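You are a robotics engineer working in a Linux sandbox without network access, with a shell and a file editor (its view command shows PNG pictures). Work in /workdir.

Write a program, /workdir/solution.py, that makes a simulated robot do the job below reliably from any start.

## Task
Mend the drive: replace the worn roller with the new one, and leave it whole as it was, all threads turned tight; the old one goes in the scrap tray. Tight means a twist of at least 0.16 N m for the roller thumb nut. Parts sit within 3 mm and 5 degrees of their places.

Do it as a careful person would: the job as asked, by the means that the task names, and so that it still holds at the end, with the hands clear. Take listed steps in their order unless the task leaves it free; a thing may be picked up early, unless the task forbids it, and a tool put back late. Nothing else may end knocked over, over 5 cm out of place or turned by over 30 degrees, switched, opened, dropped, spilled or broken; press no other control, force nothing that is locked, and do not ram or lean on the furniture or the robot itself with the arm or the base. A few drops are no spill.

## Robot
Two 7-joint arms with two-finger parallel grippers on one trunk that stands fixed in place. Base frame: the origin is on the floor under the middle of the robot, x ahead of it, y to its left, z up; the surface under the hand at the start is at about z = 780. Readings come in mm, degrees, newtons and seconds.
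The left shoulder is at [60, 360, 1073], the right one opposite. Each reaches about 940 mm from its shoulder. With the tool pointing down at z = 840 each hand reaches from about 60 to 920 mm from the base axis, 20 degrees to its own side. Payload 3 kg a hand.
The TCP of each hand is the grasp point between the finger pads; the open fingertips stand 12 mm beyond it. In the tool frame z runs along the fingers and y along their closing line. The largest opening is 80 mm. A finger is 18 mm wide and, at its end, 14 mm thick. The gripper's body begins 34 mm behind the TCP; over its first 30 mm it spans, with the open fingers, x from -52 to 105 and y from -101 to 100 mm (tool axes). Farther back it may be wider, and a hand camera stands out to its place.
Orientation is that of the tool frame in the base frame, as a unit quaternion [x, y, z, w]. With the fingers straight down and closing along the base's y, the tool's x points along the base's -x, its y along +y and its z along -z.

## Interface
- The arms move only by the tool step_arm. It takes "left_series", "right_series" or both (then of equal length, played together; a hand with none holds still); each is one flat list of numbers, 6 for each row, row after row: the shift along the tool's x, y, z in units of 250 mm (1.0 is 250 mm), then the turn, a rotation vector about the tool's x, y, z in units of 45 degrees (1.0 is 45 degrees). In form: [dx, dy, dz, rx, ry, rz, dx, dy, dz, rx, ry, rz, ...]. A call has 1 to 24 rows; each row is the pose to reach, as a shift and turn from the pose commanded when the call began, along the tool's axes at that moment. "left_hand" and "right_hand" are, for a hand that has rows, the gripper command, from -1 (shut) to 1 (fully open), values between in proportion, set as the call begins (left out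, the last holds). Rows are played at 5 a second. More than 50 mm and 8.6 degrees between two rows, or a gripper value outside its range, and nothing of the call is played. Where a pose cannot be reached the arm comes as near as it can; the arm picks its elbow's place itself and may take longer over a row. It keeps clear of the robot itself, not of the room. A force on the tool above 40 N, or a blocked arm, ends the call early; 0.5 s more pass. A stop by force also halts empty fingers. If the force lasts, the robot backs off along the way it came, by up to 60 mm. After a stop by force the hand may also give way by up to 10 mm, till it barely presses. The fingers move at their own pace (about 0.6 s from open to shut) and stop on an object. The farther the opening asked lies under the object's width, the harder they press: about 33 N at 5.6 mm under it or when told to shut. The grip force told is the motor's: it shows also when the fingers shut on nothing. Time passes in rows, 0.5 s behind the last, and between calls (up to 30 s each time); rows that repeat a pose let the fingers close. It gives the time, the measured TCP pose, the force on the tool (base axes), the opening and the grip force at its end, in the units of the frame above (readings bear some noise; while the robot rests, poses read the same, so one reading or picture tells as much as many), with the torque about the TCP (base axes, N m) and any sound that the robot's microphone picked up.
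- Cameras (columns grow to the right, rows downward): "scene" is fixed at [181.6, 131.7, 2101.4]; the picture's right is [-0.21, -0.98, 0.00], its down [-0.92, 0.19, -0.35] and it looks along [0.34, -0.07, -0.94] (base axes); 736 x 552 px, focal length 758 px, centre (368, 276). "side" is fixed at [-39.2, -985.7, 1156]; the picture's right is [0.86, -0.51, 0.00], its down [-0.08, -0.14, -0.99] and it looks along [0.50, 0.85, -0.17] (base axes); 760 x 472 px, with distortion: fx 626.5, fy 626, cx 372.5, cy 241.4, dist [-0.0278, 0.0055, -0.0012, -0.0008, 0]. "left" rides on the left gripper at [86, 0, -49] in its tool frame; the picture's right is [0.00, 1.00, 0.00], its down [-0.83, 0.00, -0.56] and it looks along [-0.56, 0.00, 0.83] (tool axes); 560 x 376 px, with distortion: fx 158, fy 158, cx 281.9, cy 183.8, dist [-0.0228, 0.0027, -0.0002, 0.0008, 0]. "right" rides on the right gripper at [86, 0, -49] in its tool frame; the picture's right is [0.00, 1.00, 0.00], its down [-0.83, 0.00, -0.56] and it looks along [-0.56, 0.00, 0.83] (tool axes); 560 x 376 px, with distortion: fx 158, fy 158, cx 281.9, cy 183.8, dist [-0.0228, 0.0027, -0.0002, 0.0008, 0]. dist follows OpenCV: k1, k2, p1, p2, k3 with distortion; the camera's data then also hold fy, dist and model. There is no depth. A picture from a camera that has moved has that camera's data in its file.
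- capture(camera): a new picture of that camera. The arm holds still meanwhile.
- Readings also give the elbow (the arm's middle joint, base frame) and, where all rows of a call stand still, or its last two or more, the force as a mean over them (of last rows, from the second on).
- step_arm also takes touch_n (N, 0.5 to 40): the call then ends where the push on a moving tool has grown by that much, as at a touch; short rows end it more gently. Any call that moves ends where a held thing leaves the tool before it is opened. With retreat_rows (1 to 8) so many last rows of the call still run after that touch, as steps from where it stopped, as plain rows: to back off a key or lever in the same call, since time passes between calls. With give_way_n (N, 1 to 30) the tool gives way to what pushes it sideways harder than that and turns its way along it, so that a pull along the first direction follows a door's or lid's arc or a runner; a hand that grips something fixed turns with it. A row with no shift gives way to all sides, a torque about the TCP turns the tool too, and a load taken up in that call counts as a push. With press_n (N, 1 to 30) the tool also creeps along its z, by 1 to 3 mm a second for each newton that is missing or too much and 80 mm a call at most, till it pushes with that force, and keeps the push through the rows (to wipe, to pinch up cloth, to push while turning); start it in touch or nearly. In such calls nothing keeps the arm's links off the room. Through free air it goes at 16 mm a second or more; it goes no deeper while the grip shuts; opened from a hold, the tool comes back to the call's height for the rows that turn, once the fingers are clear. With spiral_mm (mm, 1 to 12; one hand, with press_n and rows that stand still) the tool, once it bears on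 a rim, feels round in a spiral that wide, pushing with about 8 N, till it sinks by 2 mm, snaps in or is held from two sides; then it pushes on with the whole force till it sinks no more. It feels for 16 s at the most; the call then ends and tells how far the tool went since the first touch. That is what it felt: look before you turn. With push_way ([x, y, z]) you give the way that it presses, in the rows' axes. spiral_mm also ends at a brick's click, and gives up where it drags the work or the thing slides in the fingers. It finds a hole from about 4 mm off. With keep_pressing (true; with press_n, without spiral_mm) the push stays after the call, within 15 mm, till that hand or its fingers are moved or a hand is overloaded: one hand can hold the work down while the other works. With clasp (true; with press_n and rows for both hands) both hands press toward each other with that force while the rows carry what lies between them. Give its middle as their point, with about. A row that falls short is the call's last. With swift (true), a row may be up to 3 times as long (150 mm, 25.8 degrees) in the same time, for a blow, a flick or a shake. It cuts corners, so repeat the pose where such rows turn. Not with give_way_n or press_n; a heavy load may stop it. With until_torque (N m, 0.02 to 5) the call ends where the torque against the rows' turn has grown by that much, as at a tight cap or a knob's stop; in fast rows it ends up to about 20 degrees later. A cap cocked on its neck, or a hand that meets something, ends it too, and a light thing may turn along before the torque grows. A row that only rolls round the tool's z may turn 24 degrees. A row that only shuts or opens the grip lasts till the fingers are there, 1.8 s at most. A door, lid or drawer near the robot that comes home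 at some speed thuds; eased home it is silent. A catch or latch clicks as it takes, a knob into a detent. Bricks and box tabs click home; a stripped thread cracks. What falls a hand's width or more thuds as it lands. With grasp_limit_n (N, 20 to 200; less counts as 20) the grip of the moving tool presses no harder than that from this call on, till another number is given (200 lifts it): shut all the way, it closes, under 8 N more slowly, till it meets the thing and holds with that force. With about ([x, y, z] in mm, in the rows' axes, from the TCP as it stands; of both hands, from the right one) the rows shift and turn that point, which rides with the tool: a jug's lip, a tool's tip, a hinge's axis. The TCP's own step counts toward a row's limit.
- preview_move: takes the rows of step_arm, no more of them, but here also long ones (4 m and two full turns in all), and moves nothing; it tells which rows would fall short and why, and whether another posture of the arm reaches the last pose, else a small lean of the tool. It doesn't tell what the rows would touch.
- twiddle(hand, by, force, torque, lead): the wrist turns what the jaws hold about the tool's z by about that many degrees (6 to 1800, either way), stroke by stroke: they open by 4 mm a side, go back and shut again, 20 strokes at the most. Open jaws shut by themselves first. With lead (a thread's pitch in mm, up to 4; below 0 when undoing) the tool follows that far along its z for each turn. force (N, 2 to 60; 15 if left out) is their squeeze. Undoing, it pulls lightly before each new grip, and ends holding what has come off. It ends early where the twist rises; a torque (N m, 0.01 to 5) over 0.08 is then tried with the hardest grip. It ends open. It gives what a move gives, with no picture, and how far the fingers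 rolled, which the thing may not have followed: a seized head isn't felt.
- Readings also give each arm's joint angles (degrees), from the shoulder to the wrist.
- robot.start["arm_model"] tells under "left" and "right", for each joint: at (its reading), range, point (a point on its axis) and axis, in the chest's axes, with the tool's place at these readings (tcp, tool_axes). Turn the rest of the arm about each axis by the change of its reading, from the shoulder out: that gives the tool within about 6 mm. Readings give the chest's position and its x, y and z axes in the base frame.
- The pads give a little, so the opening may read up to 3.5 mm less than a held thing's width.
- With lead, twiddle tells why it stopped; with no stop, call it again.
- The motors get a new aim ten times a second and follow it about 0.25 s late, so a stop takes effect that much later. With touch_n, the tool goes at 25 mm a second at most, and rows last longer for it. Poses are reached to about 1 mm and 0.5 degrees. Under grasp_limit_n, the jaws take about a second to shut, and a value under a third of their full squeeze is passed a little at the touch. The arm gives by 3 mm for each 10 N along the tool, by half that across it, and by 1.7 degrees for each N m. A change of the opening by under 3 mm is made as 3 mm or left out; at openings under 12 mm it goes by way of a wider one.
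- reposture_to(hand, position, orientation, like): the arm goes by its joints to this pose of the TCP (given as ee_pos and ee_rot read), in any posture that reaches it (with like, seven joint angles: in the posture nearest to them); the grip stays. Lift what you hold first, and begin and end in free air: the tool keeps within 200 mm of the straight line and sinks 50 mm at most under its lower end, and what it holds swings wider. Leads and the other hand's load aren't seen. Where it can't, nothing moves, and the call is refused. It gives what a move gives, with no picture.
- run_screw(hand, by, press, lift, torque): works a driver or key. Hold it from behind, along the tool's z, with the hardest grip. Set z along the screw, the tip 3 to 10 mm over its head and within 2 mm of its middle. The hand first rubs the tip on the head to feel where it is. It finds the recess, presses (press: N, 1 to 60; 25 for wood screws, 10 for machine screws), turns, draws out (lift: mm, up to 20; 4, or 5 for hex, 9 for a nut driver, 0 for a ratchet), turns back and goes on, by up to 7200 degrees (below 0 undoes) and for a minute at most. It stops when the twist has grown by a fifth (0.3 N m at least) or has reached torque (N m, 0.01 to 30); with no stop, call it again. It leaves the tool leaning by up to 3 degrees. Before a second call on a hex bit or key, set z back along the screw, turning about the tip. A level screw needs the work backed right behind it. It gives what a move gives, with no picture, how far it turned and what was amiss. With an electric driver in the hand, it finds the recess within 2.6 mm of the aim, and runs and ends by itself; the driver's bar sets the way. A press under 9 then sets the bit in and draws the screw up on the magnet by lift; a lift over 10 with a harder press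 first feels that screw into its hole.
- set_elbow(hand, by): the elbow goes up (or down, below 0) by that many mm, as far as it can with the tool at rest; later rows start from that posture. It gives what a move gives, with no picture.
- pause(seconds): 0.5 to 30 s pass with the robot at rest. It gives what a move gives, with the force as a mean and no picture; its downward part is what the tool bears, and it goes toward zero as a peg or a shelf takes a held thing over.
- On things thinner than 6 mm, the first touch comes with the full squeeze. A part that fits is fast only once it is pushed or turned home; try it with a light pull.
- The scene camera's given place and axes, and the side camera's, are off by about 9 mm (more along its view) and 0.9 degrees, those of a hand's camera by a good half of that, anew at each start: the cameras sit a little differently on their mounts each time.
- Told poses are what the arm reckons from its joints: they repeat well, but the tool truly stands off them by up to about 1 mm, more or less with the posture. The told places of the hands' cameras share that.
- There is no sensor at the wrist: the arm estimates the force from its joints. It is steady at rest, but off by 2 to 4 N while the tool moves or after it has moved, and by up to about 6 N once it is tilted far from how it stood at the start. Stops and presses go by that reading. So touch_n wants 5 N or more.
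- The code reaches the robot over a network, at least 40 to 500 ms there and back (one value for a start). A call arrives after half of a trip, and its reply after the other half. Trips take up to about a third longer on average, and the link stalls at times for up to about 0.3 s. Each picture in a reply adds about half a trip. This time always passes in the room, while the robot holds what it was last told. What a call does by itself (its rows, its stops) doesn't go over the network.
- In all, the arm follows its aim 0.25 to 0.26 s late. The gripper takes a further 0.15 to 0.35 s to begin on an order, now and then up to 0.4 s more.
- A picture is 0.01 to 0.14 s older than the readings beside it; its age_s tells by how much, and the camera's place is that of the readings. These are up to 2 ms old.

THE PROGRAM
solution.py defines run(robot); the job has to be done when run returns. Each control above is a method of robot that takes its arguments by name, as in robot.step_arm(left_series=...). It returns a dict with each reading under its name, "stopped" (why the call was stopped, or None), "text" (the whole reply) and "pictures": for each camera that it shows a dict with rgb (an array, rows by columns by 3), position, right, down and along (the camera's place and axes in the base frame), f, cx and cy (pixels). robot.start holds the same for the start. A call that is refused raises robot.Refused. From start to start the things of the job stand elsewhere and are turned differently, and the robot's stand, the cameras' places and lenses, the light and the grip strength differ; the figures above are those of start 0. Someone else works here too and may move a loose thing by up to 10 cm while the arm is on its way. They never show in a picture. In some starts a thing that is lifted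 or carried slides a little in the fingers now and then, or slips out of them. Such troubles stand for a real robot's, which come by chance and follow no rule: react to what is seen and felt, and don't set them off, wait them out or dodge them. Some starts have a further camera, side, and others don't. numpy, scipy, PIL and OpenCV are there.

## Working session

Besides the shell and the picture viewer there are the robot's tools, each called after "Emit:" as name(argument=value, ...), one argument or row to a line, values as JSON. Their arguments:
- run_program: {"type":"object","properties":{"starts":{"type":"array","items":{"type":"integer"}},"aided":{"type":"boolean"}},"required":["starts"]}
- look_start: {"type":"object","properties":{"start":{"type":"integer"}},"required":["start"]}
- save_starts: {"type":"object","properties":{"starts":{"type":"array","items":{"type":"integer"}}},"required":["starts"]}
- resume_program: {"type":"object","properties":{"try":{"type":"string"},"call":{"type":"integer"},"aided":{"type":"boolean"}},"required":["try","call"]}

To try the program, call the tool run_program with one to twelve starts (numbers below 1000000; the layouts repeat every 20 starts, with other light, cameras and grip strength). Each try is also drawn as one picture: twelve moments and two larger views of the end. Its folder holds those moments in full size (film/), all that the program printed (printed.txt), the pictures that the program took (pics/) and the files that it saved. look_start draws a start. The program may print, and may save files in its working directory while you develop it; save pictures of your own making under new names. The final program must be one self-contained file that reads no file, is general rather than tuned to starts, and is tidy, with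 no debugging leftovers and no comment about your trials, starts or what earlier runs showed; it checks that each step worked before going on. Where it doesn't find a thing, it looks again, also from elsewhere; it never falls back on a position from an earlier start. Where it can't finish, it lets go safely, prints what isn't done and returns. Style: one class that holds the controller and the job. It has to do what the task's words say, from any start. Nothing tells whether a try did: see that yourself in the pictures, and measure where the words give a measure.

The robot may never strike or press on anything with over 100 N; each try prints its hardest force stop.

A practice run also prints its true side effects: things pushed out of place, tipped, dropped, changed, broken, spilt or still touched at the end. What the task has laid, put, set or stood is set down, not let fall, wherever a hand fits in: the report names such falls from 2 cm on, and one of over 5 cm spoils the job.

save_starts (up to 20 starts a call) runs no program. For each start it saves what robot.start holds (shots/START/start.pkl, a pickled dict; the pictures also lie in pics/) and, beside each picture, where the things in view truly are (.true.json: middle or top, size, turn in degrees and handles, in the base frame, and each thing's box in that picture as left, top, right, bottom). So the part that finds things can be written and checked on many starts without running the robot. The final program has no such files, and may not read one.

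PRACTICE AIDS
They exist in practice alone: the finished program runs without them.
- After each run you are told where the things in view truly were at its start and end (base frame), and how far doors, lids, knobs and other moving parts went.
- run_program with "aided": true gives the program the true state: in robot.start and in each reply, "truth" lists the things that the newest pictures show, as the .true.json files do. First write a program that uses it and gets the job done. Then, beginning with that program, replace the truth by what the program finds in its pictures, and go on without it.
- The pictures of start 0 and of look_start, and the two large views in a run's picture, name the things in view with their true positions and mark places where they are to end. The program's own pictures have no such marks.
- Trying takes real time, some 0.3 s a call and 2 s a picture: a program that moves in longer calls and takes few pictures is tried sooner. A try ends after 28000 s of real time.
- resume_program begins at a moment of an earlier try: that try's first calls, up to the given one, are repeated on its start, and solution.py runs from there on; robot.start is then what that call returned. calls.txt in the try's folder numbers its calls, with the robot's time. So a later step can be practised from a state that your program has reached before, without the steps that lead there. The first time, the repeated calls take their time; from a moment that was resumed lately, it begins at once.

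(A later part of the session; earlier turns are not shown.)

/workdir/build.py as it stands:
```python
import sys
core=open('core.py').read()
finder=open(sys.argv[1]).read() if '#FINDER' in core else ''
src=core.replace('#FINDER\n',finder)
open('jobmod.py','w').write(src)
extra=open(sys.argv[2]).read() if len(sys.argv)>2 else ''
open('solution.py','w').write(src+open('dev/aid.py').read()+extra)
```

```bash
cd /workdir; cut -c1-230 runs/010_start0/printed.txt | head -45
```

```text
  26 #5 r calibrated keeper [601.  -50.  856.6] h0.0 t0.0 q0.82 | true [601 -50 856] -90.0 0 | tcp [601.3, -52.1, 905.0] w0.0 mount [ 0.48  5.72  6.87  0.08  0.36 -0.19]
  49 #11 l calibrated keeper [594.  -46.  856.6] h0.0 t0.0 q0.58 | true [601 -50 856] -90.0 0 | tcp [593.2, -49.3, 905.2] w80.0 mount [ 1.68 -4.1   8.19 -0.16  0.19 -0.06]
  61 #13 r free thumb nut [600.6 -49.8 869.8] h0.0 t0.7 q0.71 | true [601 -50 869] -90.0 0 | tcp [670.4, -49.4, 896.3] w79.8
  61 #13 r found thumb nut [600.7 -49.8 869.7] h0.0 t0.0 q0.70 | true [601 -50 869] -90.0 0 | tcp [670.4, -49.4, 896.3] w79.8
  64 #14 r hover thumb nut [600.8 -49.9 869.5] h0.0 t0.0 q0.72 | true [601 -50 869] -90.0 0 | tcp [600.7, -49.6, 903.1] w47.8
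  67 #15 r held thumb nut [600.7 -50.1 869.5] h0.0 t0.0 q0.82 | true [601 -50 869] -90.0 0 | tcp [600.4, -50.2, 875.9] w31.2
 129 #15 r twiddle | tcp [601.4, -50.0, 878.6] w48.5 ['fingers rolled: -720.0', 'strokes: 6']
 194 #15 r twiddle | tcp [601.0, -50.2, 881.2] w48.5 ['fingers rolled: -720.0', 'strokes: 5']
 256 #15 r twiddle | tcp [600.4, -49.3, 888.7] w31.5 ['fingers rolled: -720.0', 'strokes: 5', 'stopped: it has come off its thread and is still held']
 274 #18 r free thumb nut [ 627.  -266.4  788.3] h-0.0 t1.1 q0.92 | true [ 626 -267  788] 91.0 0 | tcp [698.3, -266.1, 896.0] w80.0
 274 #18 r found thumb nut [ 626.9 -266.5  788.4] h-0.0 t0.0 q0.92 | true [ 626 -267  788] 91.0 0 | tcp [698.3, -266.1, 896.0] w80.0
 280 #20 r free keeper [600.7 -50.1 857.1] h-0.0 t0.9 q0.85 | true [601 -50 856] -90.0 0 | tcp [600.2, 19.9, 896.9] w80.0
 280 #20 r found keeper [600.7 -50.1 857.1] h-0.0 t0.0 q0.85 | true [601 -50 856] -90.0 0 | tcp [600.2, 19.9, 896.9] w80.0
 283 #21 r hover keeper [600.8 -50.1 856.9] h-0.0 t0.0 q0.84 | true [601 -50 856] -90.0 0 | tcp [600.6, -50.2, 884.4] w44.0
 286 #22 r held keeper [600.5 -50.5 856.9] h-0.0 t0.0 q0.79 | true [601 -50 856] -90.0 0 | tcp [600.9, -49.9, 866.1] w29.0
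 303 #25 r free keeper [808.7 -57.9 784.8] h0.4 t0.9 q0.93 | true [809 -58 784] -90.0 0 | tcp [800.0, -86.6, 905.4] w80.0
 303 #25 r found keeper [808.6 -57.9 784.9] h0.4 t0.0 q0.93 | true [809 -58 784] -90.0 0 | tcp [800.0, -86.6, 905.4] w80.0
 309 #27 r free spacer [601.2 -50.1 848. ] h-0.0 t2.8 q0.76 | true [601 -50 848] -90.0 0 | tcp [669.8, -50.4, 899.8] w80.0
 309 #27 r found spacer [601.1 -50.1 848.1] h-0.0 t0.0 q0.75 | true [601 -50 848] -90.0 0 | tcp [669.8, -50.4, 899.8] w80.0
 312 #28 r hover spacer [601.1 -50.1 848.4] h-0.0 t0.0 q0.75 | true [601 -50 848] -90.0 0 | tcp [600.2, -50.1, 876.6] w37.8
 316 #29 r held spacer [601.3 -50.4 848.4] h-0.0 t0.0 q0.64 | true [601 -50 848] -90.0 0 | tcp [601.0, -50.1, 857.5] w23.0
 332 #32 r free spacer [ 583.  -251.3  783.4] h-0.0 t2.9 q0.95 | true [ 582 -251  784] -71.0 0 | tcp [651.5, -249.9, 896.3] w80.0
 332 #32 r found spacer [ 582.8 -251.3  783.5] h-0.0 t0.0 q0.94 | true [ 582 -251  784] -71.0 0 | tcp [651.5, -249.9, 896.3] w80.0
 337 #34 r free scrap tray [589.8 135.  792.8] h-0.1 t1.2 q0.94 | true [590 135 793] -90.0 0 | tcp [660.5, 135.1, 897.3] w80.0
 337 #34 r found scrap tray [589.8 134.9 792.8] h-0.0 t0.0 q0.93 | true [590 135 793] -90.0 0 | tcp [660.5, 135.1, 897.3] w80.0
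 343 #36 r free worn roller [601.2 -50.1 837.1] h0.0 t1.9 q0.57 | true [601 -50 837] -90.0 0 | tcp [670.7, -50.4, 896.2] w80.0
 343 #36 r found worn roller [601.1 -50.1 837.3] h0.0 t0.0 q0.57 | true [601 -50 837] -90.0 0 | tcp [670.7, -50.4, 896.2] w80.0
 346 #37 r hover worn roller [601.1 -50.1 837.2] h0.0 t0.0 q0.56 | true [601 -50 837] -90.0 0 | tcp [601.1, -50.2, 869.4] w46.0
 349 #38 r held worn roller [601.7 -50.2 837.2] h0.0 t0.0 q0.44 | true [601 -50 837] -90.0 0 | tcp [600.8, -50.2, 845.1] w39.5
 365 #40 r free scrap tray [590.6 135.7 792.7] h-0.1 t1.2 q0.89 | true [591 135 793] -90.0 0 | tcp [659.5, 135.4, 896.0] w79.5
 365 #40 r found scrap tray [590.6 135.5 792.7] h-0.1 t0.0 q0.89 | true [591 135 793] -90.0 0 | tcp [659.5, 135.4, 896.0] w79.5
 368 #42 r free worn roller [589.2 134.8 790.7] h0.0 t1.6 q0.69 | true [589 135 791] -90.0 0 | tcp [660.0, 135.1, 896.9] w79.5
 368 #42 r found worn roller [589.3 134.7 790.6] h0.0 t0.0 q0.69 | true [589 135 791] -90.0 0 | tcp [660.0, 135.1, 896.9] w79.5
 375 #44 r free new roller [ 616.9 -184.9  786.3] h0.0 t2.4 q0.87 | true [ 616 -185  787] 161.0 0 | tcp [685.2, -184.7, 896.5] w79.5
 375 #44 r found new roller [ 616.6 -185.   786.5] h0.0 t0.0 q0.87 | true [ 616 -185  787] 161.0 0 | tcp [685.2, -184.7, 896.5] w79.5
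 380 #45 r hover new roller [ 616.6 -184.9  786.9] h0.0 t0.0 q0.78 | true [ 616 -185  787] 161.0 0 | tcp [616.6, -185.1, 818.7] w55.5
 383 #46 r held new roller [ 617.  -183.9  786.9] h0.0 t0.0 q0.66 | true [ 617 -185  787] 161.0 0 | tcp [616.7, -185.0, 795.0] w39.0
   STOP t=386 right [610.9, -136.1, 897.9] 0.0 stopped in row 4 (right hand): the held thing left the tool; the commanded pose is now the measured one
 396 #50 r free new roller [ 612.9 -163.5  786.4] h0.0 t1.7 q0.87 | true [ 612 -164  787] 146.0 0 | tcp [681.8, -164.6, 896.5] w80.0
 396 #50 r found new roller [ 612.7 -163.5  786.6] h0.0 t0.0 q0.86 | true [ 612 -164  787] 146.0 0 | tcp [681.8, -164.6, 896.5] w80.0
 402 #51 r hover new roller [ 612.6 -163.3  787.8] h0.0 t0.0 q0.77 | true [ 612 -164  787] 146.0 0 | tcp [612.5, -162.9, 821.3] w56.0
 406 #52 r held new roller [ 612.9 -163.6  787.8] h0.0 t0.0 q0.74 | true [ 613 -164  787] 146.0 0 | tcp [613.0, -163.0, 798.5] w39.2
 414 #53 r over new roller [601.1 -50.2 890.8] h-79.6 t0.3 q0.87 | true [601 -50 890] 66.0 0 | tcp [601.4, -50.3, 901.6] w39.2
 420 #54 r down new roller [601.3 -49.6 837.5] h-80.1 t0.1 q0.68 | true [601 -50 837] 66.0 0 | tcp [601.7, -49.6, 848.6] w39.2
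 426 #56 r free new roller [601.7 -49.5 836.6] h0.0 t2.5 q0.69 | true [601 -50 837] 66.0 0 | tcp [671.0, -49.8, 896.5] w80.0
```

```bash
cd /workdir && ls && wc -l core.py dev/*.py build.py && cat core.py
```

```text
build.py
core.py
dev
geo.py
jobmod.py
logm.py
mont.py
pics
runs
shots
solution.py
start0
t1.py
t2.py
tr.py
v
vis.py
  672 core.py
   39 dev/aid.py
   18 dev/e1.py
   17 dev/e2.py
   26 dev/e3.py
   37 dev/e4.py
   36 dev/e5.py
   15 dev/e6.py
   32 dev/e7.py
   32 dev/finder0.py
   47 dev/lib.py
    7 build.py
  978 total
"""Replace the worn roller of a wire drive.

The stack on the drive's shaft (thumb nut, keeper, spacer, roller) is taken
down, the worn roller is laid in the scrap tray, and the stack is built up
again on the new roller. Every part is found and measured with the hand
cameras before it is picked, and looked at again after it was put somewhere.

Units are mm and degrees. Poses are 4 x 4 matrices in the base frame. The
drive's frame has its origin on the bench under the shaft, x pointing away from
the robot and y along the keeper. A part's frame lies in its middle.
"""
from types import SimpleNamespace as Record

import cv2
import numpy as np
from scipy.spatial.transform import Rotation

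UP = np.array([0.0, 0.0, 1.0])
inv = np.linalg.inv


def frame(position=(0, 0, 0), turn=(0, 0, 0)):
    """Pose from a position and a rotation vector."""
    pose = np.eye(4)
    pose[:3, :3] = Rotation.from_rotvec(turn, degrees=True).as_matrix()
    pose[:3, 3] = position
    return pose


def spin(angle):
    return frame(turn=angle * UP)


def moved(pose, shift, turn=(0, 0, 0)):
    """The pose shifted, and turned about its own origin, in base axes."""
    result = frame(turn=turn) @ pose
    result[:3, 3] = pose[:3, 3] + shift
    return result


def at_height(pose, z):
    return moved(pose, (z - pose[2, 3]) * UP)


def apply(pose, points):
    return np.asarray(points) @ pose[:3, :3].T + pose[:3, 3]


def tilt(pose):
    """Rotation vector that takes the nearer vertical to the pose's z axis."""
    axis = pose[:3, 2] * (1 if pose[2, 2] >= 0 else -1)
    hinge = np.cross(UP, axis)
    return hinge * np.degrees(np.arccos(min(axis[2], 1.0))) / max(np.linalg.norm(hinge), 1e-9)


def levelled(pose):
    return moved(pose, 0, -tilt(pose))


def heading(pose):
    """Turn of the pose about the vertical, read from its y axis."""
    side = levelled(pose)[:3, 1]
    return np.degrees(np.arctan2(-side[0], side[1]))


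def wrap(angle, around=0.0, period=360.0):
    return (angle - around + period / 2) % period - period / 2 + around


def apart(a, b):
    """Horizontal distance between two poses."""
    return np.linalg.norm(a[:2, 3] - b[:2, 3])


# An outline is an array of edge samples: point, tangent, and the normals of the two faces that meet there.

def circle(radius, z, face, rim=False, y=0.0):
    angles = np.linspace(0, 2 * np.pi, int(12 + 1.6 * radius), endpoint=False)
    out = np.c_[np.cos(angles), np.sin(angles), 0 * angles]
    cap = np.tile(face * UP, (len(angles), 1))
    return np.stack([radius * out + [0, y, z], np.cross(UP, out), cap, out if rim else cap], axis=1)


def disc(radius, bottom, top, marks):
    rings = [circle(r, z, face, r == radius) for z, face in ((top, 1), (bottom, -1)) for r in (radius, *marks)]
    return np.concatenate(rings)


def rectangle(half_x, half_y, z, face, step=4.0):
    half, axes = (half_x, half_y), np.eye(3)
    return np.array([[t * axes[i] + side * half[1 - i] * axes[1 - i] + z * UP, axes[i], face * UP, side * axes[1 - i]]
                     for i in (0, 1) for side in (-1, 1)
                     for t in np.linspace(2.5 - half[i], half[i] - 2.5, int(2 * half[i] / step))])


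def placed(outline, pose):
    result = outline @ pose[:3, :3].T
    result[:, 0] += pose[:3, 3]
    return result


BAR = np.concatenate([rectangle(15, 58, 4 * face, face) for face in (1, -1)])
HOLES = np.concatenate([circle(r, 4 * face, face, y=y) for face in (1, -1) for r, y in ((3.3, -49), (4.9, 0), (3.3, 49))])

# size: across the jaws, along the keeper, high. seat: height of the middle over the bench when fitted.
# rise: the TCP's height over the middle in a grip. gap: room between open jaw and part on the drive.
NUT = Record(name="thumb nut", size=(32, 32, 17), seat=88.5, rise=6.5, gap=8, colour="dark",
             outline=disc(16, -2.5, 8.2, [3.8]))
KEEPER = Record(name="keeper", size=(30, 116, 8), seat=76, rise=9.2, gap=7, colour="yellow",
                outline=np.concatenate([BAR, HOLES]))
SPACER = Record(name="spacer", size=(24, 24, 8), seat=68, rise=9.2, gap=7, colour="pale",
                outline=disc(12, -4, 4, [5.2]))
WORN = Record(name="worn roller", size=(40, 40, 14), seat=57, rise=8, gap=3, colour="rust",
              outline=disc(19.7, -7, 7, [15, 10]))
NEW = Record(name="new roller", size=(40, 40, 14), seat=57, rise=8, gap=3, colour="blue",
             outline=disc(19.7, -7, 7, [15, 10, 5.3]))
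TRAY = Record(name="scrap tray", size=(100, 110, 26), colour="red", outline=rectangle(50, 55, 13, 1, 6))

# The fixed body of the drive as boxes: x from, x to, y from, y to, top.
DRIVE = [(-51, 119, -85, 85, 6), (-34, 68, -62, 62, 46), (46, 64, -58, 36, 60), (39, 67, -14, 14, 70),
         (64, 116, 6, 52, 72), (-11, 25, 40, 58, 72), (-11, 25, -58, -40, 72), (16, 22, 25, 68, 60),
         (16, 22, -68, -25, 60), (-3, 3, 46, 52, 83), (-3, 3, -52, -46, 83), (-4, 4, -4, 4, 94)]
STUD_TOP = 94.0
THREAD_LENGTH = 7.5
PITCH = 1.25
TIGHTEN_TO = 0.25
BENCH_GUESS = 780.0
TRAVEL = 116.0
FINGERTIP = 12.0
REACH = 792.0
SIDE = {"right": -1, "left": 1}
DOWN = frame(turn=(0, 180, 0))


class RollerJob:
    """The arm controller, the vision and the job."""

    def __init__(self, robot):
        self.robot = robot
        self.state = robot.start
        self.aim = {hand: self.tool(hand) for hand in SIDE}
        self.mount = {hand: np.zeros(6) for hand in SIDE}
        self.hand = "right"
        self.drive = frame((0, 0, BENCH_GUESS))
        self.where = {}
        self.seats = {}
        self.grasp = None

    # Arm control

    @property
    def bench(self):
        return self.drive[2, 3]

    def reading(self, name):
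        return self.state[f"{self.hand}_{name}"]

    def tool(self, hand=None):
        hand = hand or self.hand
        return frame(self.state[hand + "_ee_pos"], Rotation.from_quat(self.state[hand + "_ee_rot"]).as_rotvec(degrees=True))

    def play(self, poses, opening=None, **options):
        """Run one call through the given poses. Returns why it stopped early, or None."""
        steps = [inv(self.aim[self.hand]) @ pose for pose in poses]
        rows = [np.r_[s[:3, 3] / 250, Rotation.from_matrix(s[:3, :3]).as_rotvec(degrees=True) / 45] for s in steps]
        options[self.hand + "_series"] = np.concatenate(rows).tolist()
        if opening is not None:
            options[self.hand + "_hand"] = float(np.clip(opening / 40 - 1, -1, 1))
        self.state = self.robot.step_arm(**options)
        self.aim[self.hand] = self.tool() if self.state["stopped"] or "press_n" in options else poses[-1]
        return self.state["stopped"]

    def move(self, goal, step=45.0, opening=None, **options):
        """Go straight to a pose, rolling the way that the wrist allows. Returns why it stopped early, or None."""
        start, side = self.aim[self.hand], SIDE[self.hand]
        first = wrap(heading(start), side * (self.reading("joint angles")[6] - 25))
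        roll = wrap(heading(goal), -side * 70) - first
        shift, lean = goal[:3, 3] - start[:3, 3], tilt(goal) - tilt(start)
        count = int(max(np.linalg.norm(shift) / step, (abs(roll) + np.linalg.norm(lean)) / 8.2)) + 1
        poses = [frame(start[:3, 3] + t * shift, tilt(start) + t * lean) @ spin(first + t * roll) @ DOWN
                 for t in np.linspace(0, 1, count + 1)[1:]]
        for i in range(0, count, 20):
            if self.play(poses[i:i + 20], opening, **options):
                return self.state["stopped"]
        self.trust_reading(0.4)
        return None

    def trust_reading(self, share):
        """Draw the reckoned command toward the measured pose, so that small errors do not add up."""
        aim, tool = self.aim[self.hand], self.tool()
        turn = Rotation.from_matrix(tool[:3, :3] @ aim[:3, :3].T).as_rotvec(degrees=True)
        self.aim[self.hand] = moved(aim, share * (tool[:3, 3] - aim[:3, 3]), share * turn)

    def settle(self, goal, within=0.4):
        """Work off what the joints' friction leaves of a move, in free air."""
        for _ in range(4):
            if np.abs(self.tool()[:3, 3] - goal[:3, 3]).max() < within:
                break
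            self.trust_reading(0.6)
            if self.move(goal):
                break

    def jaws(self, opening):
        self.play([self.aim[self.hand]] * 2, opening)

    def rise(self, height=TRAVEL, step=45.0):
        aim = self.aim[self.hand]
        if aim[2, 3] < self.bench + height - 2:
            return self.move(at_height(aim, self.bench + height), step)
        return None

    def travel(self, goal, step=45.0, opening=None):
        """Go up to the travelling height and across to over the goal."""
        return self.rise(step=step) or self.move(at_height(goal, max(goal[2, 3], self.bench + TRAVEL)), step, opening)

    def stretch(self, tool, hand=None):
        """How far the arm has to reach out for a tool pose."""
        shoulder = np.array([60.0, 360.0 * SIDE[hand or self.hand], self.state["chest position"][2]])
        return np.linalg.norm(tool[:3, 3] - 207 * tool[:3, 2] - shoulder)

    def stand_by(self):
        self.rise(270)
        self.move(frame((430, 450 * SIDE[self.hand], self.bench + 290)) @ DOWN, opening=80)

    def use(self, hand):
        if hand != self.hand:
            self.stand_by()
            self.hand = hand

    # Pictures

    def view_of(self, picture, hand=None):
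        axes = np.array([picture["right"], picture["down"], picture["along"]], float).T
        told = frame(picture["position"], Rotation.from_matrix(axes).as_rotvec(degrees=True))
        rgb = picture["rgb"].astype(np.float32)
        view = Record(told=told, pose=told, rgb=cv2.GaussianBlur(rgb, (0, 0), 0.7), maps={},
                      focal=np.array([picture["f"], picture.get("fy", picture["f"])]),
                      centre=np.array([picture["cx"], picture["cy"]]), dist=picture.get("dist", np.zeros(5)),
                      open=np.ones(rgb.shape[:2], np.float32))
        view.open[:3] = view.open[-3:] = view.open[:, :3] = view.open[:, -3:] = 0
        if hand:
            view.pose = told @ frame(self.mount[hand][:3], self.mount[hand][3:])
            self.hide_gripper(view, hand)
        return view

    def hide_gripper(self, view, hand):
        inner = self.state[hand + "_grip_width"] / 2 - 1.5
        solids = [[(x, y, z) for x in (-30, 33) for y in (-100, 100) for z in (-35, -60)]]
        for side in (-1, 1):
            tip, knee, root = ([(x, side * (inner + y), z) for x in (-half, half) for y in span]
                               for half, span, z in ((10, (0, 14), 12.5), (10, (0, 16), -9), (12, (12, 34), -36)))
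            solids += [tip + knee, knee + root]
        for solid in solids:
            corners = self.project(view, apply(self.tool(hand), solid))
            cv2.fillConvexPoly(view.open, cv2.convexHull(np.round(corners).astype(np.int32)), 0)

    def snap(self):
        return self.view_of(self.robot.capture(camera=self.hand)["pictures"][self.hand], self.hand)

    def look(self, place, turn=0.0, ahead=0.0, height=TRAVEL):
        """Picture from over a place. With ahead = 86 the camera, and not the TCP, stands over it."""
        goal = frame((*place[:2], self.bench + height)) @ spin(turn) @ frame((ahead, 0, 0)) @ DOWN
        back = np.array([60.0, 360.0 * SIDE[self.hand], goal[2, 3]]) - goal[:3, 3]
        goal = moved(goal, back / np.linalg.norm(back) * max(self.stretch(goal) - REACH, 0))
        self.travel(goal, opening=80)
        self.play([self.aim[self.hand]])
        return self.snap()

    @staticmethod
    def project(view, points):
        local = (points - view.pose[:3, 3]) @ view.pose[:3, :3]
        depth = np.maximum(local[..., 2], 1.0)
        x, y = local[..., 0] / depth, local[..., 1] / depth
        k1, k2, p1, p2, k3 = view.dist
        r2 = np.minimum(x * x + y * y, 8.0)
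        gain = 1 + r2 * (k1 + r2 * (k2 + r2 * k3))
        bent = [x * gain + 2 * p1 * x * y + p2 * (r2 + 2 * x * x), y * gain + p1 * (r2 + 2 * y * y) + 2 * p2 * x * y]
        return np.stack(bent, axis=-1) * view.focal + view.centre

    @staticmethod
    def sample(image, pixels):
        table = pixels.reshape(-1, pixels.shape[-2], 2).astype(np.float32)
        return cv2.remap(image, table, None, cv2.INTER_LINEAR).reshape(pixels.shape[:-1] + image.shape[2:])

    # Fitting outlines to edges

    def find_edges(self, view, outline, reach):
        """For the samples in sight: the nearest clear edge across the outline, its normal and its weight."""
        sight = view.pose[:3, 3] - outline[:, 0]
        facing = np.einsum("nkj,nj->nk", outline[:, 2:], sight).max(axis=1) / np.linalg.norm(sight, axis=1)
        pixels = self.project(view, outline[:, 0])
        seen = (facing > 0.08) & (self.sample(view.open, pixels) > 0.99)
        if not seen.any():
            return seen, np.zeros((0, 2)), np.zeros((0, 2)), np.zeros(0)
        pixels = pixels[seen]
        along = self.project(view, outline[seen, 0] + 0.1 * outline[seen, 1]) - pixels
        along /= np.linalg.norm(along, axis=1, keepdims=True) + 1e-9
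        normal = along[:, ::-1] * [1, -1]
        offsets = np.arange(-reach - 1, reach + 1.1, 0.5)
        line = pixels[:, None] + offsets[:, None] * normal[:, None]
        profile = sum(self.sample(view.rgb, line + k * along[:, None]) for k in (-1, 0, 1)) / 3
        slope = np.linalg.norm(profile[:, 2:] - profile[:, :-2], axis=2)
        before, here, after, offsets = slope[:, :-2], slope[:, 1:-1], slope[:, 2:], offsets[2:-2]
        contrast = here / (profile[:, 2:-2].mean(axis=2) + 40) * ((here >= before) & (here >= after))
        best = np.arange(len(pixels)), np.argmax(np.sqrt(contrast) * np.exp(-0.5 * (offsets / reach) ** 2), axis=1)
        between = (before - after)[best] / np.minimum((before - 2 * here + after)[best], -1e-6)
        offset = offsets[best[1]] + 0.25 * np.clip(between, -1, 1)
        return seen, pixels + offset[:, None] * normal, normal, np.clip(contrast[best] / 0.12, 0, 1) ** 2

    def solve(self, views, model, spread, reaches):
        """Robust least squares on the model's parameters. Returns them and the share of the outline seen."""
        values, stiffness = np.zeros(len(spread)), 1 / np.square(spread)
        for reach in reaches:
            found = [self.find_edges(view, outline, reach) for view, outline in zip(views, model(values))]
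            strength = np.concatenate([edges[3] for edges in found])
            if len(strength) < 12:
                return values, 0.0

            def misses(trial):
                return np.concatenate([((self.project(view, outline[seen, 0]) - pixels) * normal).sum(axis=1)
                                       for view, outline, (seen, pixels, normal, _) in zip(views, model(trial), found)])
< truncated lines 353-404 >
...        points.append(placed(other.outline, self.where[other.name])[:, 0])
        return np.concatenate(points)

    def clearance(self, tool, opening, points):
        """Least distance from the gripper, as it comes down to this pose, to the points."""
        local = apply(inv(tool), points)
        local[:, 1] = np.abs(local[:, 1])
        inner = opening / 2
        solids = ((-9, 9, inner, inner + 14, FINGERTIP), (-11, 11, inner, inner + 22, -12),
                  (-11, 11, inner, inner + 32, -22), (-52, 105, 0, 101, -34))
        least = np.inf
        for x0, x1, y0, y1, z in solids:
            beyond = np.c_[np.maximum(x0 - local[:, 0], local[:, 0] - x1), np.maximum(y0 - local[:, 1], local[:, 1] - y1), local[:, 2] - z]
            distance = np.linalg.norm(np.maximum(beyond, 0), axis=1) + np.minimum(beyond.max(axis=1), 0)
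            least = min(least, distance.min())
        return least

    def merit(self, tool, opening, points, hand):
        """How good a tool pose is: clear of things, within reach, upright and not rolled far."""
        roll = -SIDE[hand] * wrap(heading(tool), -SIDE[hand] * 70)
        body = apply(tool, [(x, y, -34) for x in (-52, 105) for y in (-101, 101)])[:, 2].min() - self.bench - 4
        return (min(self.clearance(tool, opening, points), body, 9) - 0.5 * max(self.stretch(tool, hand) - REACH, 0)
                - 0.1 * np.linalg.norm(tilt(tool)) - abs(roll) / 90 - max(-85 - roll, roll - 190, 0))

    def plan_grip(self, part, pose, hand):
        """The best tool pose and opening to take a part."""
        pose = pose if pose[2, 2] >= 0 else pose @ DOWN
        points, plans = self.obstacles(part), []
        if self.is_fitted(part, pose):
            turns, gaps = [self.jaw_heading(part, hand) - heading(pose)], [part.gap]
            turns = [wrap(turns[0], 0, 360)] if part is not KEEPER else [90 + 180 * round((turns[0] - 90) / 180)]
        else:
            turns, gaps = (90, 270) if part is KEEPER else range(0, 360, 10), (8, 3)
        for turn in turns:
            for lean in (0, -8, -16, 8, 16):
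                tool = pose @ spin(turn) @ frame(part.rise * UP) @ DOWN @ frame(turn=(0, lean, 0))
                tool = moved(tool, 9 * abs(np.sin(np.radians(lean))) * UP)
                for gap in gaps:
                    opening = part.size[0] + 2 * gap
                    plans.append((self.merit(tool, opening, points, hand) + 0.3 * gap - 0.2 * abs(lean), tool, opening))
        return max(plans, key=lambda plan: plan[0])

    def jaw_heading(self, part, hand):
        """On the drive the jaws close across the keeper, and along it for the round parts."""
        return heading(self.drive) + (-90 * SIDE[hand] if part is KEEPER else 0)

    def plan_rest(self, part, place):
        """The best tool pose to rest the held part level on a place."""
        points = self.obstacles(part)
        turns = (0, 180) if part is KEEPER else range(0, 360, 10)
        tools = [place @ spin(turn) @ inv(self.grasp) for turn in turns]
        return max(((self.merit(tool, part.size[0] + 8, points, self.hand), tool) for tool in tools), key=lambda plan: plan[0])

    def free_spot(self, part):
        """A tool pose that rests the held part on bare bench near the drive, away from the bench's edges."""
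        grid = np.stack(np.meshgrid(np.arange(-160, 260, 2.0), np.arange(-440, 440, 2.0), [0.0], indexing="ij"), axis=-1)[:, :, 0]
        view = self.snap()
        pixels = self.project(view, apply(self.drive, grid))
        bare = (self.sample(self.colour_map(view, "bench") * view.open, pixels) > 0.5).astype(np.uint8)
        bare = cv2.morphologyEx(bare, cv2.MORPH_CLOSE, np.ones((2, 2), np.uint8))
        room = 2 * cv2.distanceTransform(np.pad(bare, 1), cv2.DIST_L2, 5)[1:-1, 1:-1]
        if part is KEEPER:
            room = cv2.erode(room, np.ones((1, 45), np.uint8))
        cost = np.hypot(grid[..., 0] - 20, 0.6 * (grid[..., 1] - 170 * SIDE[self.hand])) + 8 * np.maximum(52 - room, 0)
        cost[room < 30] = np.inf
        plans = []
        for _ in range(12):
            index = np.unravel_index(np.argmin(cost), cost.shape)
            if np.isinf(cost[index]):
                break
            merit, tool = self.plan_rest(part, self.drive @ frame(grid[index] + part.size[2] / 2 * UP))
            plans.append((merit - cost[index] / 30, tool))
            cost[np.linalg.norm(grid - grid[index], axis=-1) < 25] = np.inf
        if not plans:
            raise RuntimeError(f"there is no free place on the bench for the {part.name}")
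        return max(plans, key=lambda plan: plan[0])[1]

    # Handling parts

    def seat(self, part):
        return self.seats.get(WORN.name if part is NEW else part.name, self.drive @ frame(part.seat * UP))

    def is_on_shaft(self, pose):
        return apart(pose, self.drive) < 4 and pose[2, 3] < self.bench + STUD_TOP + 6

    def is_fitted(self, part, pose):
        askew = abs(wrap(heading(pose) - heading(self.drive), 0, 180)) if part is KEEPER else 0
        return (apart(pose, self.drive) < 2.5 and abs(pose[2, 3] - self.bench - part.seat) < 2
                and np.linalg.norm(tilt(pose)) < 4 and askew < 3)

    def holds(self, part):
        return part.size[0] - 4 < self.reading("grip_width") < part.size[0] + 2 and self.reading("grip_force") > 8

    def let_go(self, part):
        """Open a little and draw the hand straight up. The part is to be sought under the hand."""
        if self.grasp is not None:
            self.where[part.name] = self.tool() @ self.grasp
        self.grasp = None
        self.jaws(part.size[0] + 2 * part.gap)
        self.rise()

    def pick(self, part, pose, view):
        """Take a part, and note how it sits in the jaws. Returns whether it is held."""
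        _, tool, opening = self.plan_grip(part, pose, self.hand)
        hover = moved(tool, (part.size[2] + 10) * UP)
        self.travel(tool, opening=opening)
        if self.move(hover, 25):
            return False
        self.play([self.aim[self.hand]])
        is_level = np.linalg.norm(tilt(pose)) < 1
        seen, support = self.fit([view, self.snap()], part, pose, (3, 3, 0.01 if is_level else 3, 3))
        self.note("hover", part, seen, support)
        if support < 0.25 or apart(seen, pose) > 3:
            return False
        tool = moved(tool, seen[:3, 3] - pose[:3, 3], wrap(heading(seen) - heading(pose)) * UP)
        if self.move(tool, 5, touch_n=10):
            return False
        self.settle(tool, 0.7)
        self.jaws(0)
        if not self.holds(part):
            return False
        self.trust_reading(1.0)
        held, support = self.fit([self.snap()], part, seen, (1.5, 0.05, 0.01 if is_level else 3, 3))
        self.note("held", part, held, support)
        if self.is_fitted(part, seen):
            self.seats.setdefault(part.name, at_height(seen, self.bench + part.seat))
        held = held if held[2, 2] >= 0 else held @ DOWN
        self.grasp = inv(self.tool()) @ held
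        return True

    def lift(self, part):
        """Draw the held part up, gently while it is on the shaft. Returns whether it came."""
        aim = self.aim[self.hand]
        top = at_height(aim, max(self.bench + TRAVEL, aim[2, 3]))
        on_drive = apart(aim, self.drive) < 110
        stopped = self.move(top, 5, touch_n=18) if on_drive else self.move(top, 25)
        return not stopped and self.holds(part)

    def set_down(self, part, tool):
        """Carry the held part over to a tool pose and lower it till it rests."""
        if not self.travel(tool, 30) and self.holds(part) and not self.move(moved(tool, 22 * UP), 25):
            self.move(moved(tool, -8 * UP), 2.5, touch_n=7)

    def in_hand(self, part, spread):
        """Look at the held part. Returns its pose and how well it was seen."""
        self.play([self.aim[self.hand]])
        view, expected = self.snap(), self.tool() @ self.grasp
        return max((self.fit([view], part, moved(expected, -slid * UP), spread) for slid in (0, 4, 8)), key=lambda fit: fit[1])

    def put_on_shaft(self, part):
        """Thread the held part on the shaft and lower it to its seat, or the nut to the start of its thread."""
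        goal = moved(self.seat(part), (THREAD_LENGTH if part is NUT else 0) * UP)
        turn = self.jaw_heading(part, self.hand) - heading(goal @ inv(self.grasp))
        tool = goal @ spin(180 * round(turn / 180) if part is KEEPER else turn) @ inv(self.grasp)
        hover = moved(tool, (self.bench + STUD_TOP + 9 + part.size[2] / 2 - goal[2, 3]) * UP)
        if self.travel(hover, 30) or not self.holds(part):
            return False
        self.settle(at_height(hover, self.aim[self.hand][2, 3]))
        seen, support = self.in_hand(part, (0.5, 3, 2, 1))
        self.note("over", part, seen, support)
        for attempt in range(5):
            if not self.holds(part):
                return False
            if attempt == 0:
                self.move(moved(tool, -3 * UP), 3, touch_n=8)
            else:
                self.play([self.aim[self.hand]] * 3, press_n=10, spiral_mm=3)
                self.note("spiral")
            if not self.holds(part):
                return False
            seen, support = self.in_hand(part, (0.5, 3, 1, 1))
            self.note("down", part, seen, support)
            if seen[2, 3] < goal[2, 3] + 2:
                return True
        return False

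    def turn_nut(self, angle, **options):
        """One round of strokes on the nut, begun square over the stud. Returns why it stopped, or ''."""
        self.state = self.robot.twiddle(hand=self.hand, by=angle, lead=float(np.sign(angle) * PITCH), force=25, **options)
        self.aim[self.hand] = self.tool()
        self.note("twiddle")
        return self.state["stopped"] or ""

    def square_up(self, height):
        """Bring the open jaws upright and central round the nut, whose middle is at that height."""
        goal = moved(at_height(self.seat(NUT), height), NUT.rise * UP) @ spin(heading(self.tool()) - heading(self.seat(NUT))) @ DOWN
        self.move(goal)
        self.settle(goal, 0.6)

    def unscrew(self, pose):
        """Turn the gripped nut off its thread. Returns whether it has come off and is held."""
        height = pose[2, 3]
        for _ in range(6):
            if "come off" in self.turn_nut(-720):
                return self.holds(NUT)
            height = min(height + 2 * PITCH, self.seat(NUT)[2, 3] + THREAD_LENGTH)
            self.square_up(height)
        return False

    def screw_on(self, height):
        """Run the nut down its thread till the twist rises."""
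        for _ in range(6):
            if "torque" in self.turn_nut(720, torque=TIGHTEN_TO):
                return True
            height = max(height - 2 * PITCH, self.seat(NUT)[2, 3])
            self.square_up(height)
        return False

    # The job

    def note(self, *args):
        pass

    def survey(self):
        """Find the drive, and learn on it the bench's height and how both cameras sit."""
        self.hand = "left"
        self.stand_by()
        self.hand = "right"
        keeper = self.find_drive()
        for hand in ("right", "left"):
            self.use(hand)
            side, place = SIDE[hand], keeper[:3, 3]
            views = [self.look(place, 0, 40, 200), self.look(place, 0, 0, 150)]
            keeper, _ = self.calibrate(views, keeper, 5 if hand == "right" else 0.01)
            place = keeper[:3, 3]
            views += [self.look(place, turn, ahead, 125) for turn, ahead in ((0, 70), (70 * side, 0), (0, 0), (-90 * side, 0))]
            if hand == "right":
                keeper = at_height(keeper, self.touch_nut(place) - NUT.size[2] - KEEPER.size[2] / 2)
            keeper, support = self.calibrate(views, keeper, 0.01)
            self.note("calibrated", KEEPER, keeper, support)
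            if support < 0.3:
                raise RuntimeError("the drive could not be measured")
            if hand == "right":
                self.drive = moved(keeper, -KEEPER.seat * UP)
        for part in (NUT, KEEPER, SPACER, WORN):
            self.where[part.name] = self.seat(part)

    def touch_nut(self, place):
        """Height of the nut's top, felt with the shut fingers."""
        over = frame((*place[:2], self.bench + 125)) @ DOWN
        self.travel(over, opening=0)
        self.jaws(0)
        if not self.move(moved(over, -35 * UP), 2, touch_n=7):
            raise RuntimeError("the thumb nut was not felt")
        top = self.tool()[2, 3] - FINGERTIP
        self.move(over)
        return top

    def choose_hand(self, *places):
        """The hand that reaches all the places; the right one if both do."""
        need = {hand: max(self.stretch(frame(place[:3, 3]) @ DOWN, hand) for place in places) for hand in SIDE}
        return "right" if need["right"] < max(REACH, need["left"]) else "left"

    def take_off(self, part):
        """Move a part from the drive to the bench."""
        for _ in range(8):
            pose, view = self.locate(part)
            if pose[2, 3] < self.bench + 22:
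                return
            if self.pick(part, pose, view):
                free = part is not NUT or not self.is_on_shaft(pose) or self.unscrew(pose)
                if free and self.lift(part):
                    self.set_down(part, self.free_spot(part))
            self.let_go(part)
        raise RuntimeError(f"the {part.name} could not be taken off")

    def scrap(self, part):
        """Lay a part in the scrap tray."""
        for _ in range(8):
            tray, _ = self.locate(TRAY)
            pose, view = self.locate(part, self.choose_hand(tray, self.where[part.name]))
            if (np.abs(apply(inv(tray), pose[:3, 3])) < [40, 45, 16]).all():
                return
            if self.pick(part, pose, view) and self.lift(part):
                self.set_down(part, self.plan_rest(part, tray @ frame((part.size[2] / 2 - 9) * UP))[1])
            self.let_go(part)
        raise RuntimeError(f"the {part.name} could not be laid in the tray")

    def fit_on(self, part):
        """Put a part in its place on the shaft."""
        for _ in range(10):
            pose, view = self.locate(part)
            if self.is_fitted(part, pose):
                return
            if self.pick(part, pose, view) and self.lift(part):
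                if np.linalg.norm(tilt(pose)) > 1:
                    self.set_down(part, self.free_spot(part))
                elif self.put_on_shaft(part) and part is NUT:
                    self.screw_on(self.seat(NUT)[2, 3] + THREAD_LENGTH)
            self.let_go(part)
        raise RuntimeError(f"the {part.name} could not be fitted")

    def run(self):
        self.survey()
        for part in (NUT, KEEPER, SPACER):
            self.take_off(part)
        self.scrap(WORN)
        for part in (NEW, SPACER, KEEPER, NUT):
            self.fit_on(part)
        self.stand_by()
```

```bash
cd /workdir && cat dev/finder0.py dev/aid.py build.py mont.py geo.py tr.py
```

```text
    def colour_map(self, view, name):
        r, g, b = np.moveaxis(view.rgb, -1, 0)
        return (((g - np.maximum(r, b)) / (g + 10) > 0.04) | (view.rgb.min(axis=2) > 200)).astype(np.float32)

    def tpose(self, part):
        t = self.true(part)
        return frame(t['centre'], (wrap(t['yaw'] + 90, 0, 180) if part.size[0] != part.size[1] else 0) * UP)

    def find_drive(self):
        return moved(self.tpose(KEEPER), np.array([4., -5, 0]), 2 * UP)

    def locate(self, part, hand=None):
        guess = self.where.get(part.name)
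        guess = self.tpose(part) if guess is None else guess
        for _ in range(4):
            self.use(hand or self.choose_hand(guess))
            turn = self.jaw_heading(part, self.hand) if self.is_on_shaft(guess) else 0
            views = [self.look(guess[:3, 3], turn, 0), self.look(guess[:3, 3], turn, 70)]
            if TN.get(part.name, part.name) not in self.fresh:
                self.look(guess[:3, 3], 0, 40, 260)
            pose = self.tpose(part)
            if apart(pose, guess) < 25:
                break
            guess = pose
        pose, support = self.fit(views, part, pose, (3, 3, 10, 3))
        self.note("free", part, pose, support)
        if np.linalg.norm(tilt(pose)) < 5:
            pose, support = self.fit(views, part, levelled(pose), (3, 3, 0.01, 3))
            pose = frame(pose[:3, 3], heading(pose) * UP)
        self.note("found", part, pose, support)
        self.where[part.name] = pose
        return pose, views[1]

import pickle, time
TN = {'thumb nut': 'roller thumb nut', 'keeper': 'roller keeper', 'spacer': 'roller spacer'}
class Dbg(RollerJob):
    def __init__(self, robot):
        super().__init__(robot); self.log = []; self.truth = {}; self.eat(robot.start); self.fresh = set()
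    def eat(self, rep):
        self.fresh = set()
        for t in rep.get('truth', []) or []:
            if 'centre' in t: self.truth[t['name']] = t; self.fresh.add(t['name'])
    def snap(self):
        rep = self.robot.capture(camera=self.hand); self.eat(rep)
        p = rep['pictures'][self.hand]
        self.log.append(dict(pic=p, hand=self.hand, state={k: v for k, v in self.state.items() if k not in ('pictures', 'truth', 'arm_model')}, truth=dict(self.truth), fresh=set(self.fresh), mount={h: m.copy() for h, m in self.mount.items()}, drive=self.drive.copy(), where=dict(self.where), grasp=self.grasp, notes=[]))
        return self.view_of(p, self.hand)
    def true(self, part):
        return self.truth.get(TN.get(part.name, part.name))
    def play(self, poses, opening=None, **o):
        r = super().play(poses, opening, **o)
        if r and 'as much as was asked' not in r: print('   STOP t=%.0f' % self.state['time_s'], self.hand, self.reading('ee_pos'), self.reading('grip_width'), r[:150])
        return r
    def note(self, tag, part=None, pose=None, support=None):
        s = '%4.0f #%d %s %s' % (self.state['time_s'], len(self.log)-1, self.hand[0], tag)
        if part is not None:
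            t = self.true(part)
            s += ' %s %s h%.1f t%.1f q%.2f' % (part.name, pose[:3, 3].round(1), heading(pose), np.linalg.norm(tilt(pose)), support)
            if t: s += ' | true %s %s %s' % (np.round(t['centre']).astype(int), t['yaw'], t['tilt'])
            if self.log: self.log[-1]['notes'].append((tag, part.name, pose, support))
        s += ' | tcp %s w%.1f' % (self.reading('ee_pos'), self.reading('grip_width'))
        if tag == 'calibrated': s += ' mount %s' % self.mount[self.hand].round(2)
        if tag in ('spiral', 'twiddle'): s += ' ' + str([l for l in self.state['text'].split('\n') if not l.startswith(('left', 'right', 'chest', 'time_s', 'stops so'))])[:260]
        print(s)
#AIDED
def run(robot):
    job = Dbg(robot)
    try:
        job.run()
    finally:
        pickle.dump(job.log, open('log.pkl', 'wb'))
import sys
core=open('core.py').read()
finder=open(sys.argv[1]).read() if '#FINDER' in core else ''
src=core.replace('#FINDER\n',finder)
open('jobmod.py','w').write(src)
extra=open(sys.argv[2]).read() if len(sys.argv)>2 else ''
open('solution.py','w').write(src+open('dev/aid.py').read()+extra)
import sys,cv2,numpy as np,glob
def mont(ims,out,cols=2,scale=1.0,crop=None):
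    L=[]
    for im in ims:
        if isinstance(im,str): im=cv2.imread(im)
        if crop: im=im[crop[1]:crop[3],crop[0]:crop[2]]
        L.append(cv2.resize(im,None,fx=scale,fy=scale,interpolation=cv2.INTER_CUBIC))
    h=max(i.shape[0] for i in L); w=max(i.shape[1] for i in L)
    rows=(len(L)+cols-1)//cols
    o=np.zeros((rows*h,cols*w,3),np.uint8)
    for k,i in enumerate(L): o[k//cols*h:k//cols*h+i.shape[0],k%cols*w:k%cols*w+i.shape[1]]=i
    cv2.imwrite(out,o)
if __name__=='__main__':
    out,cols,scale,crop=sys.argv[1:5]
    mont(sys.argv[5:],out,int(cols),float(scale),None if crop=='-' else [int(x) for x in crop.split(',')])
import numpy as np,cv2,pickle
from scipy.spatial.transform import Rotation as Rot
def proj(p,X,cal=None):
    A=np.array([p['right'],p['down'],p['along']],float)
    Y=(np.asarray(X,float)-p['position'])@A.T
    if cal is not None: Y=Rot.from_rotvec(cal[3:6],degrees=True).apply((Y-cal[:3]).reshape(-1,3)).reshape(Y.shape)
    x=Y[...,0]/Y[...,2]; y=Y[...,1]/Y[...,2]
    k1,k2,p1,p2,k3=p.get('dist',[0]*5); r2=x*x+y*y; g=1+k1*r2+k2*r2*r2+k3*r2**3
    xd=x*g+2*p1*x*y+p2*(r2+2*x*x); yd=y*g+p1*(r2+2*y*y)+2*p2*x*y
    return np.stack([p['f']*xd+p['cx'],p.get('fy',p['f'])*yd+p['cy']],-1)
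def ortho(p,c,z,half,res,cal=None):
    a=np.arange(-half,half+1e-6,res)
    X,Y=np.meshgrid(-a,-a,indexing='ij')
    uv=proj(p,np.stack([c[0]+X,c[1]+Y,np.full_like(X,z)],-1),cal).astype(np.float32)
    return cv2.remap(p['rgb'],uv[...,0],uv[...,1],cv2.INTER_CUBIC)
def grid(im,half,res,step=10):
    im=im.copy(); o=im.copy()
    for v in np.arange(-(half//step)*step,half+1,step):
        k=int(round((half-v)/res)); col=(255,255,0) if v%50==0 else (0,255,255)
        cv2.line(o,(k,0),(k,im.shape[0]),col,1); cv2.line(o,(0,k),(im.shape[1],k),col,1)
    return cv2.addWeighted(im,.8,o,.2,0)
import json,glob,pickle
def truth(s):
    d={}
    for f in sorted(glob.glob(f'shots/{s}/pics/*.true.json')):
        for t in json.load(open(f))['things']:
            if 'centre' in t: d.setdefault(t['name'],t)
    return d
if __name__=='__main__':
  for s in range(20):
    d=truth(s); st=pickle.load(open(f'shots/{s}/start.pkl','rb'))
    print('==',s,st['left_ee_pos'],st['right_ee_pos'],st['left_ee_rot'],st['right_ee_rot'],st['chest position'],list(st['pictures']), st['pictures']['left']['f'],st['pictures']['left']['rgb'].shape,st['pictures']['scene']['position'])
    for n,t in d.items():
        if 'roller' in n or 'tray' in n or 'leaflet' in n: print('   ',n,t['centre'],t.get('size'),t.get('yaw'),t.get('tilt'),t.get('foot_top_z'))
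    print('    other',[(n,t['centre'][:2]) for n,t in d.items() if not( 'roller' in n or 'tray' in n or 'leaflet' in n)])
```

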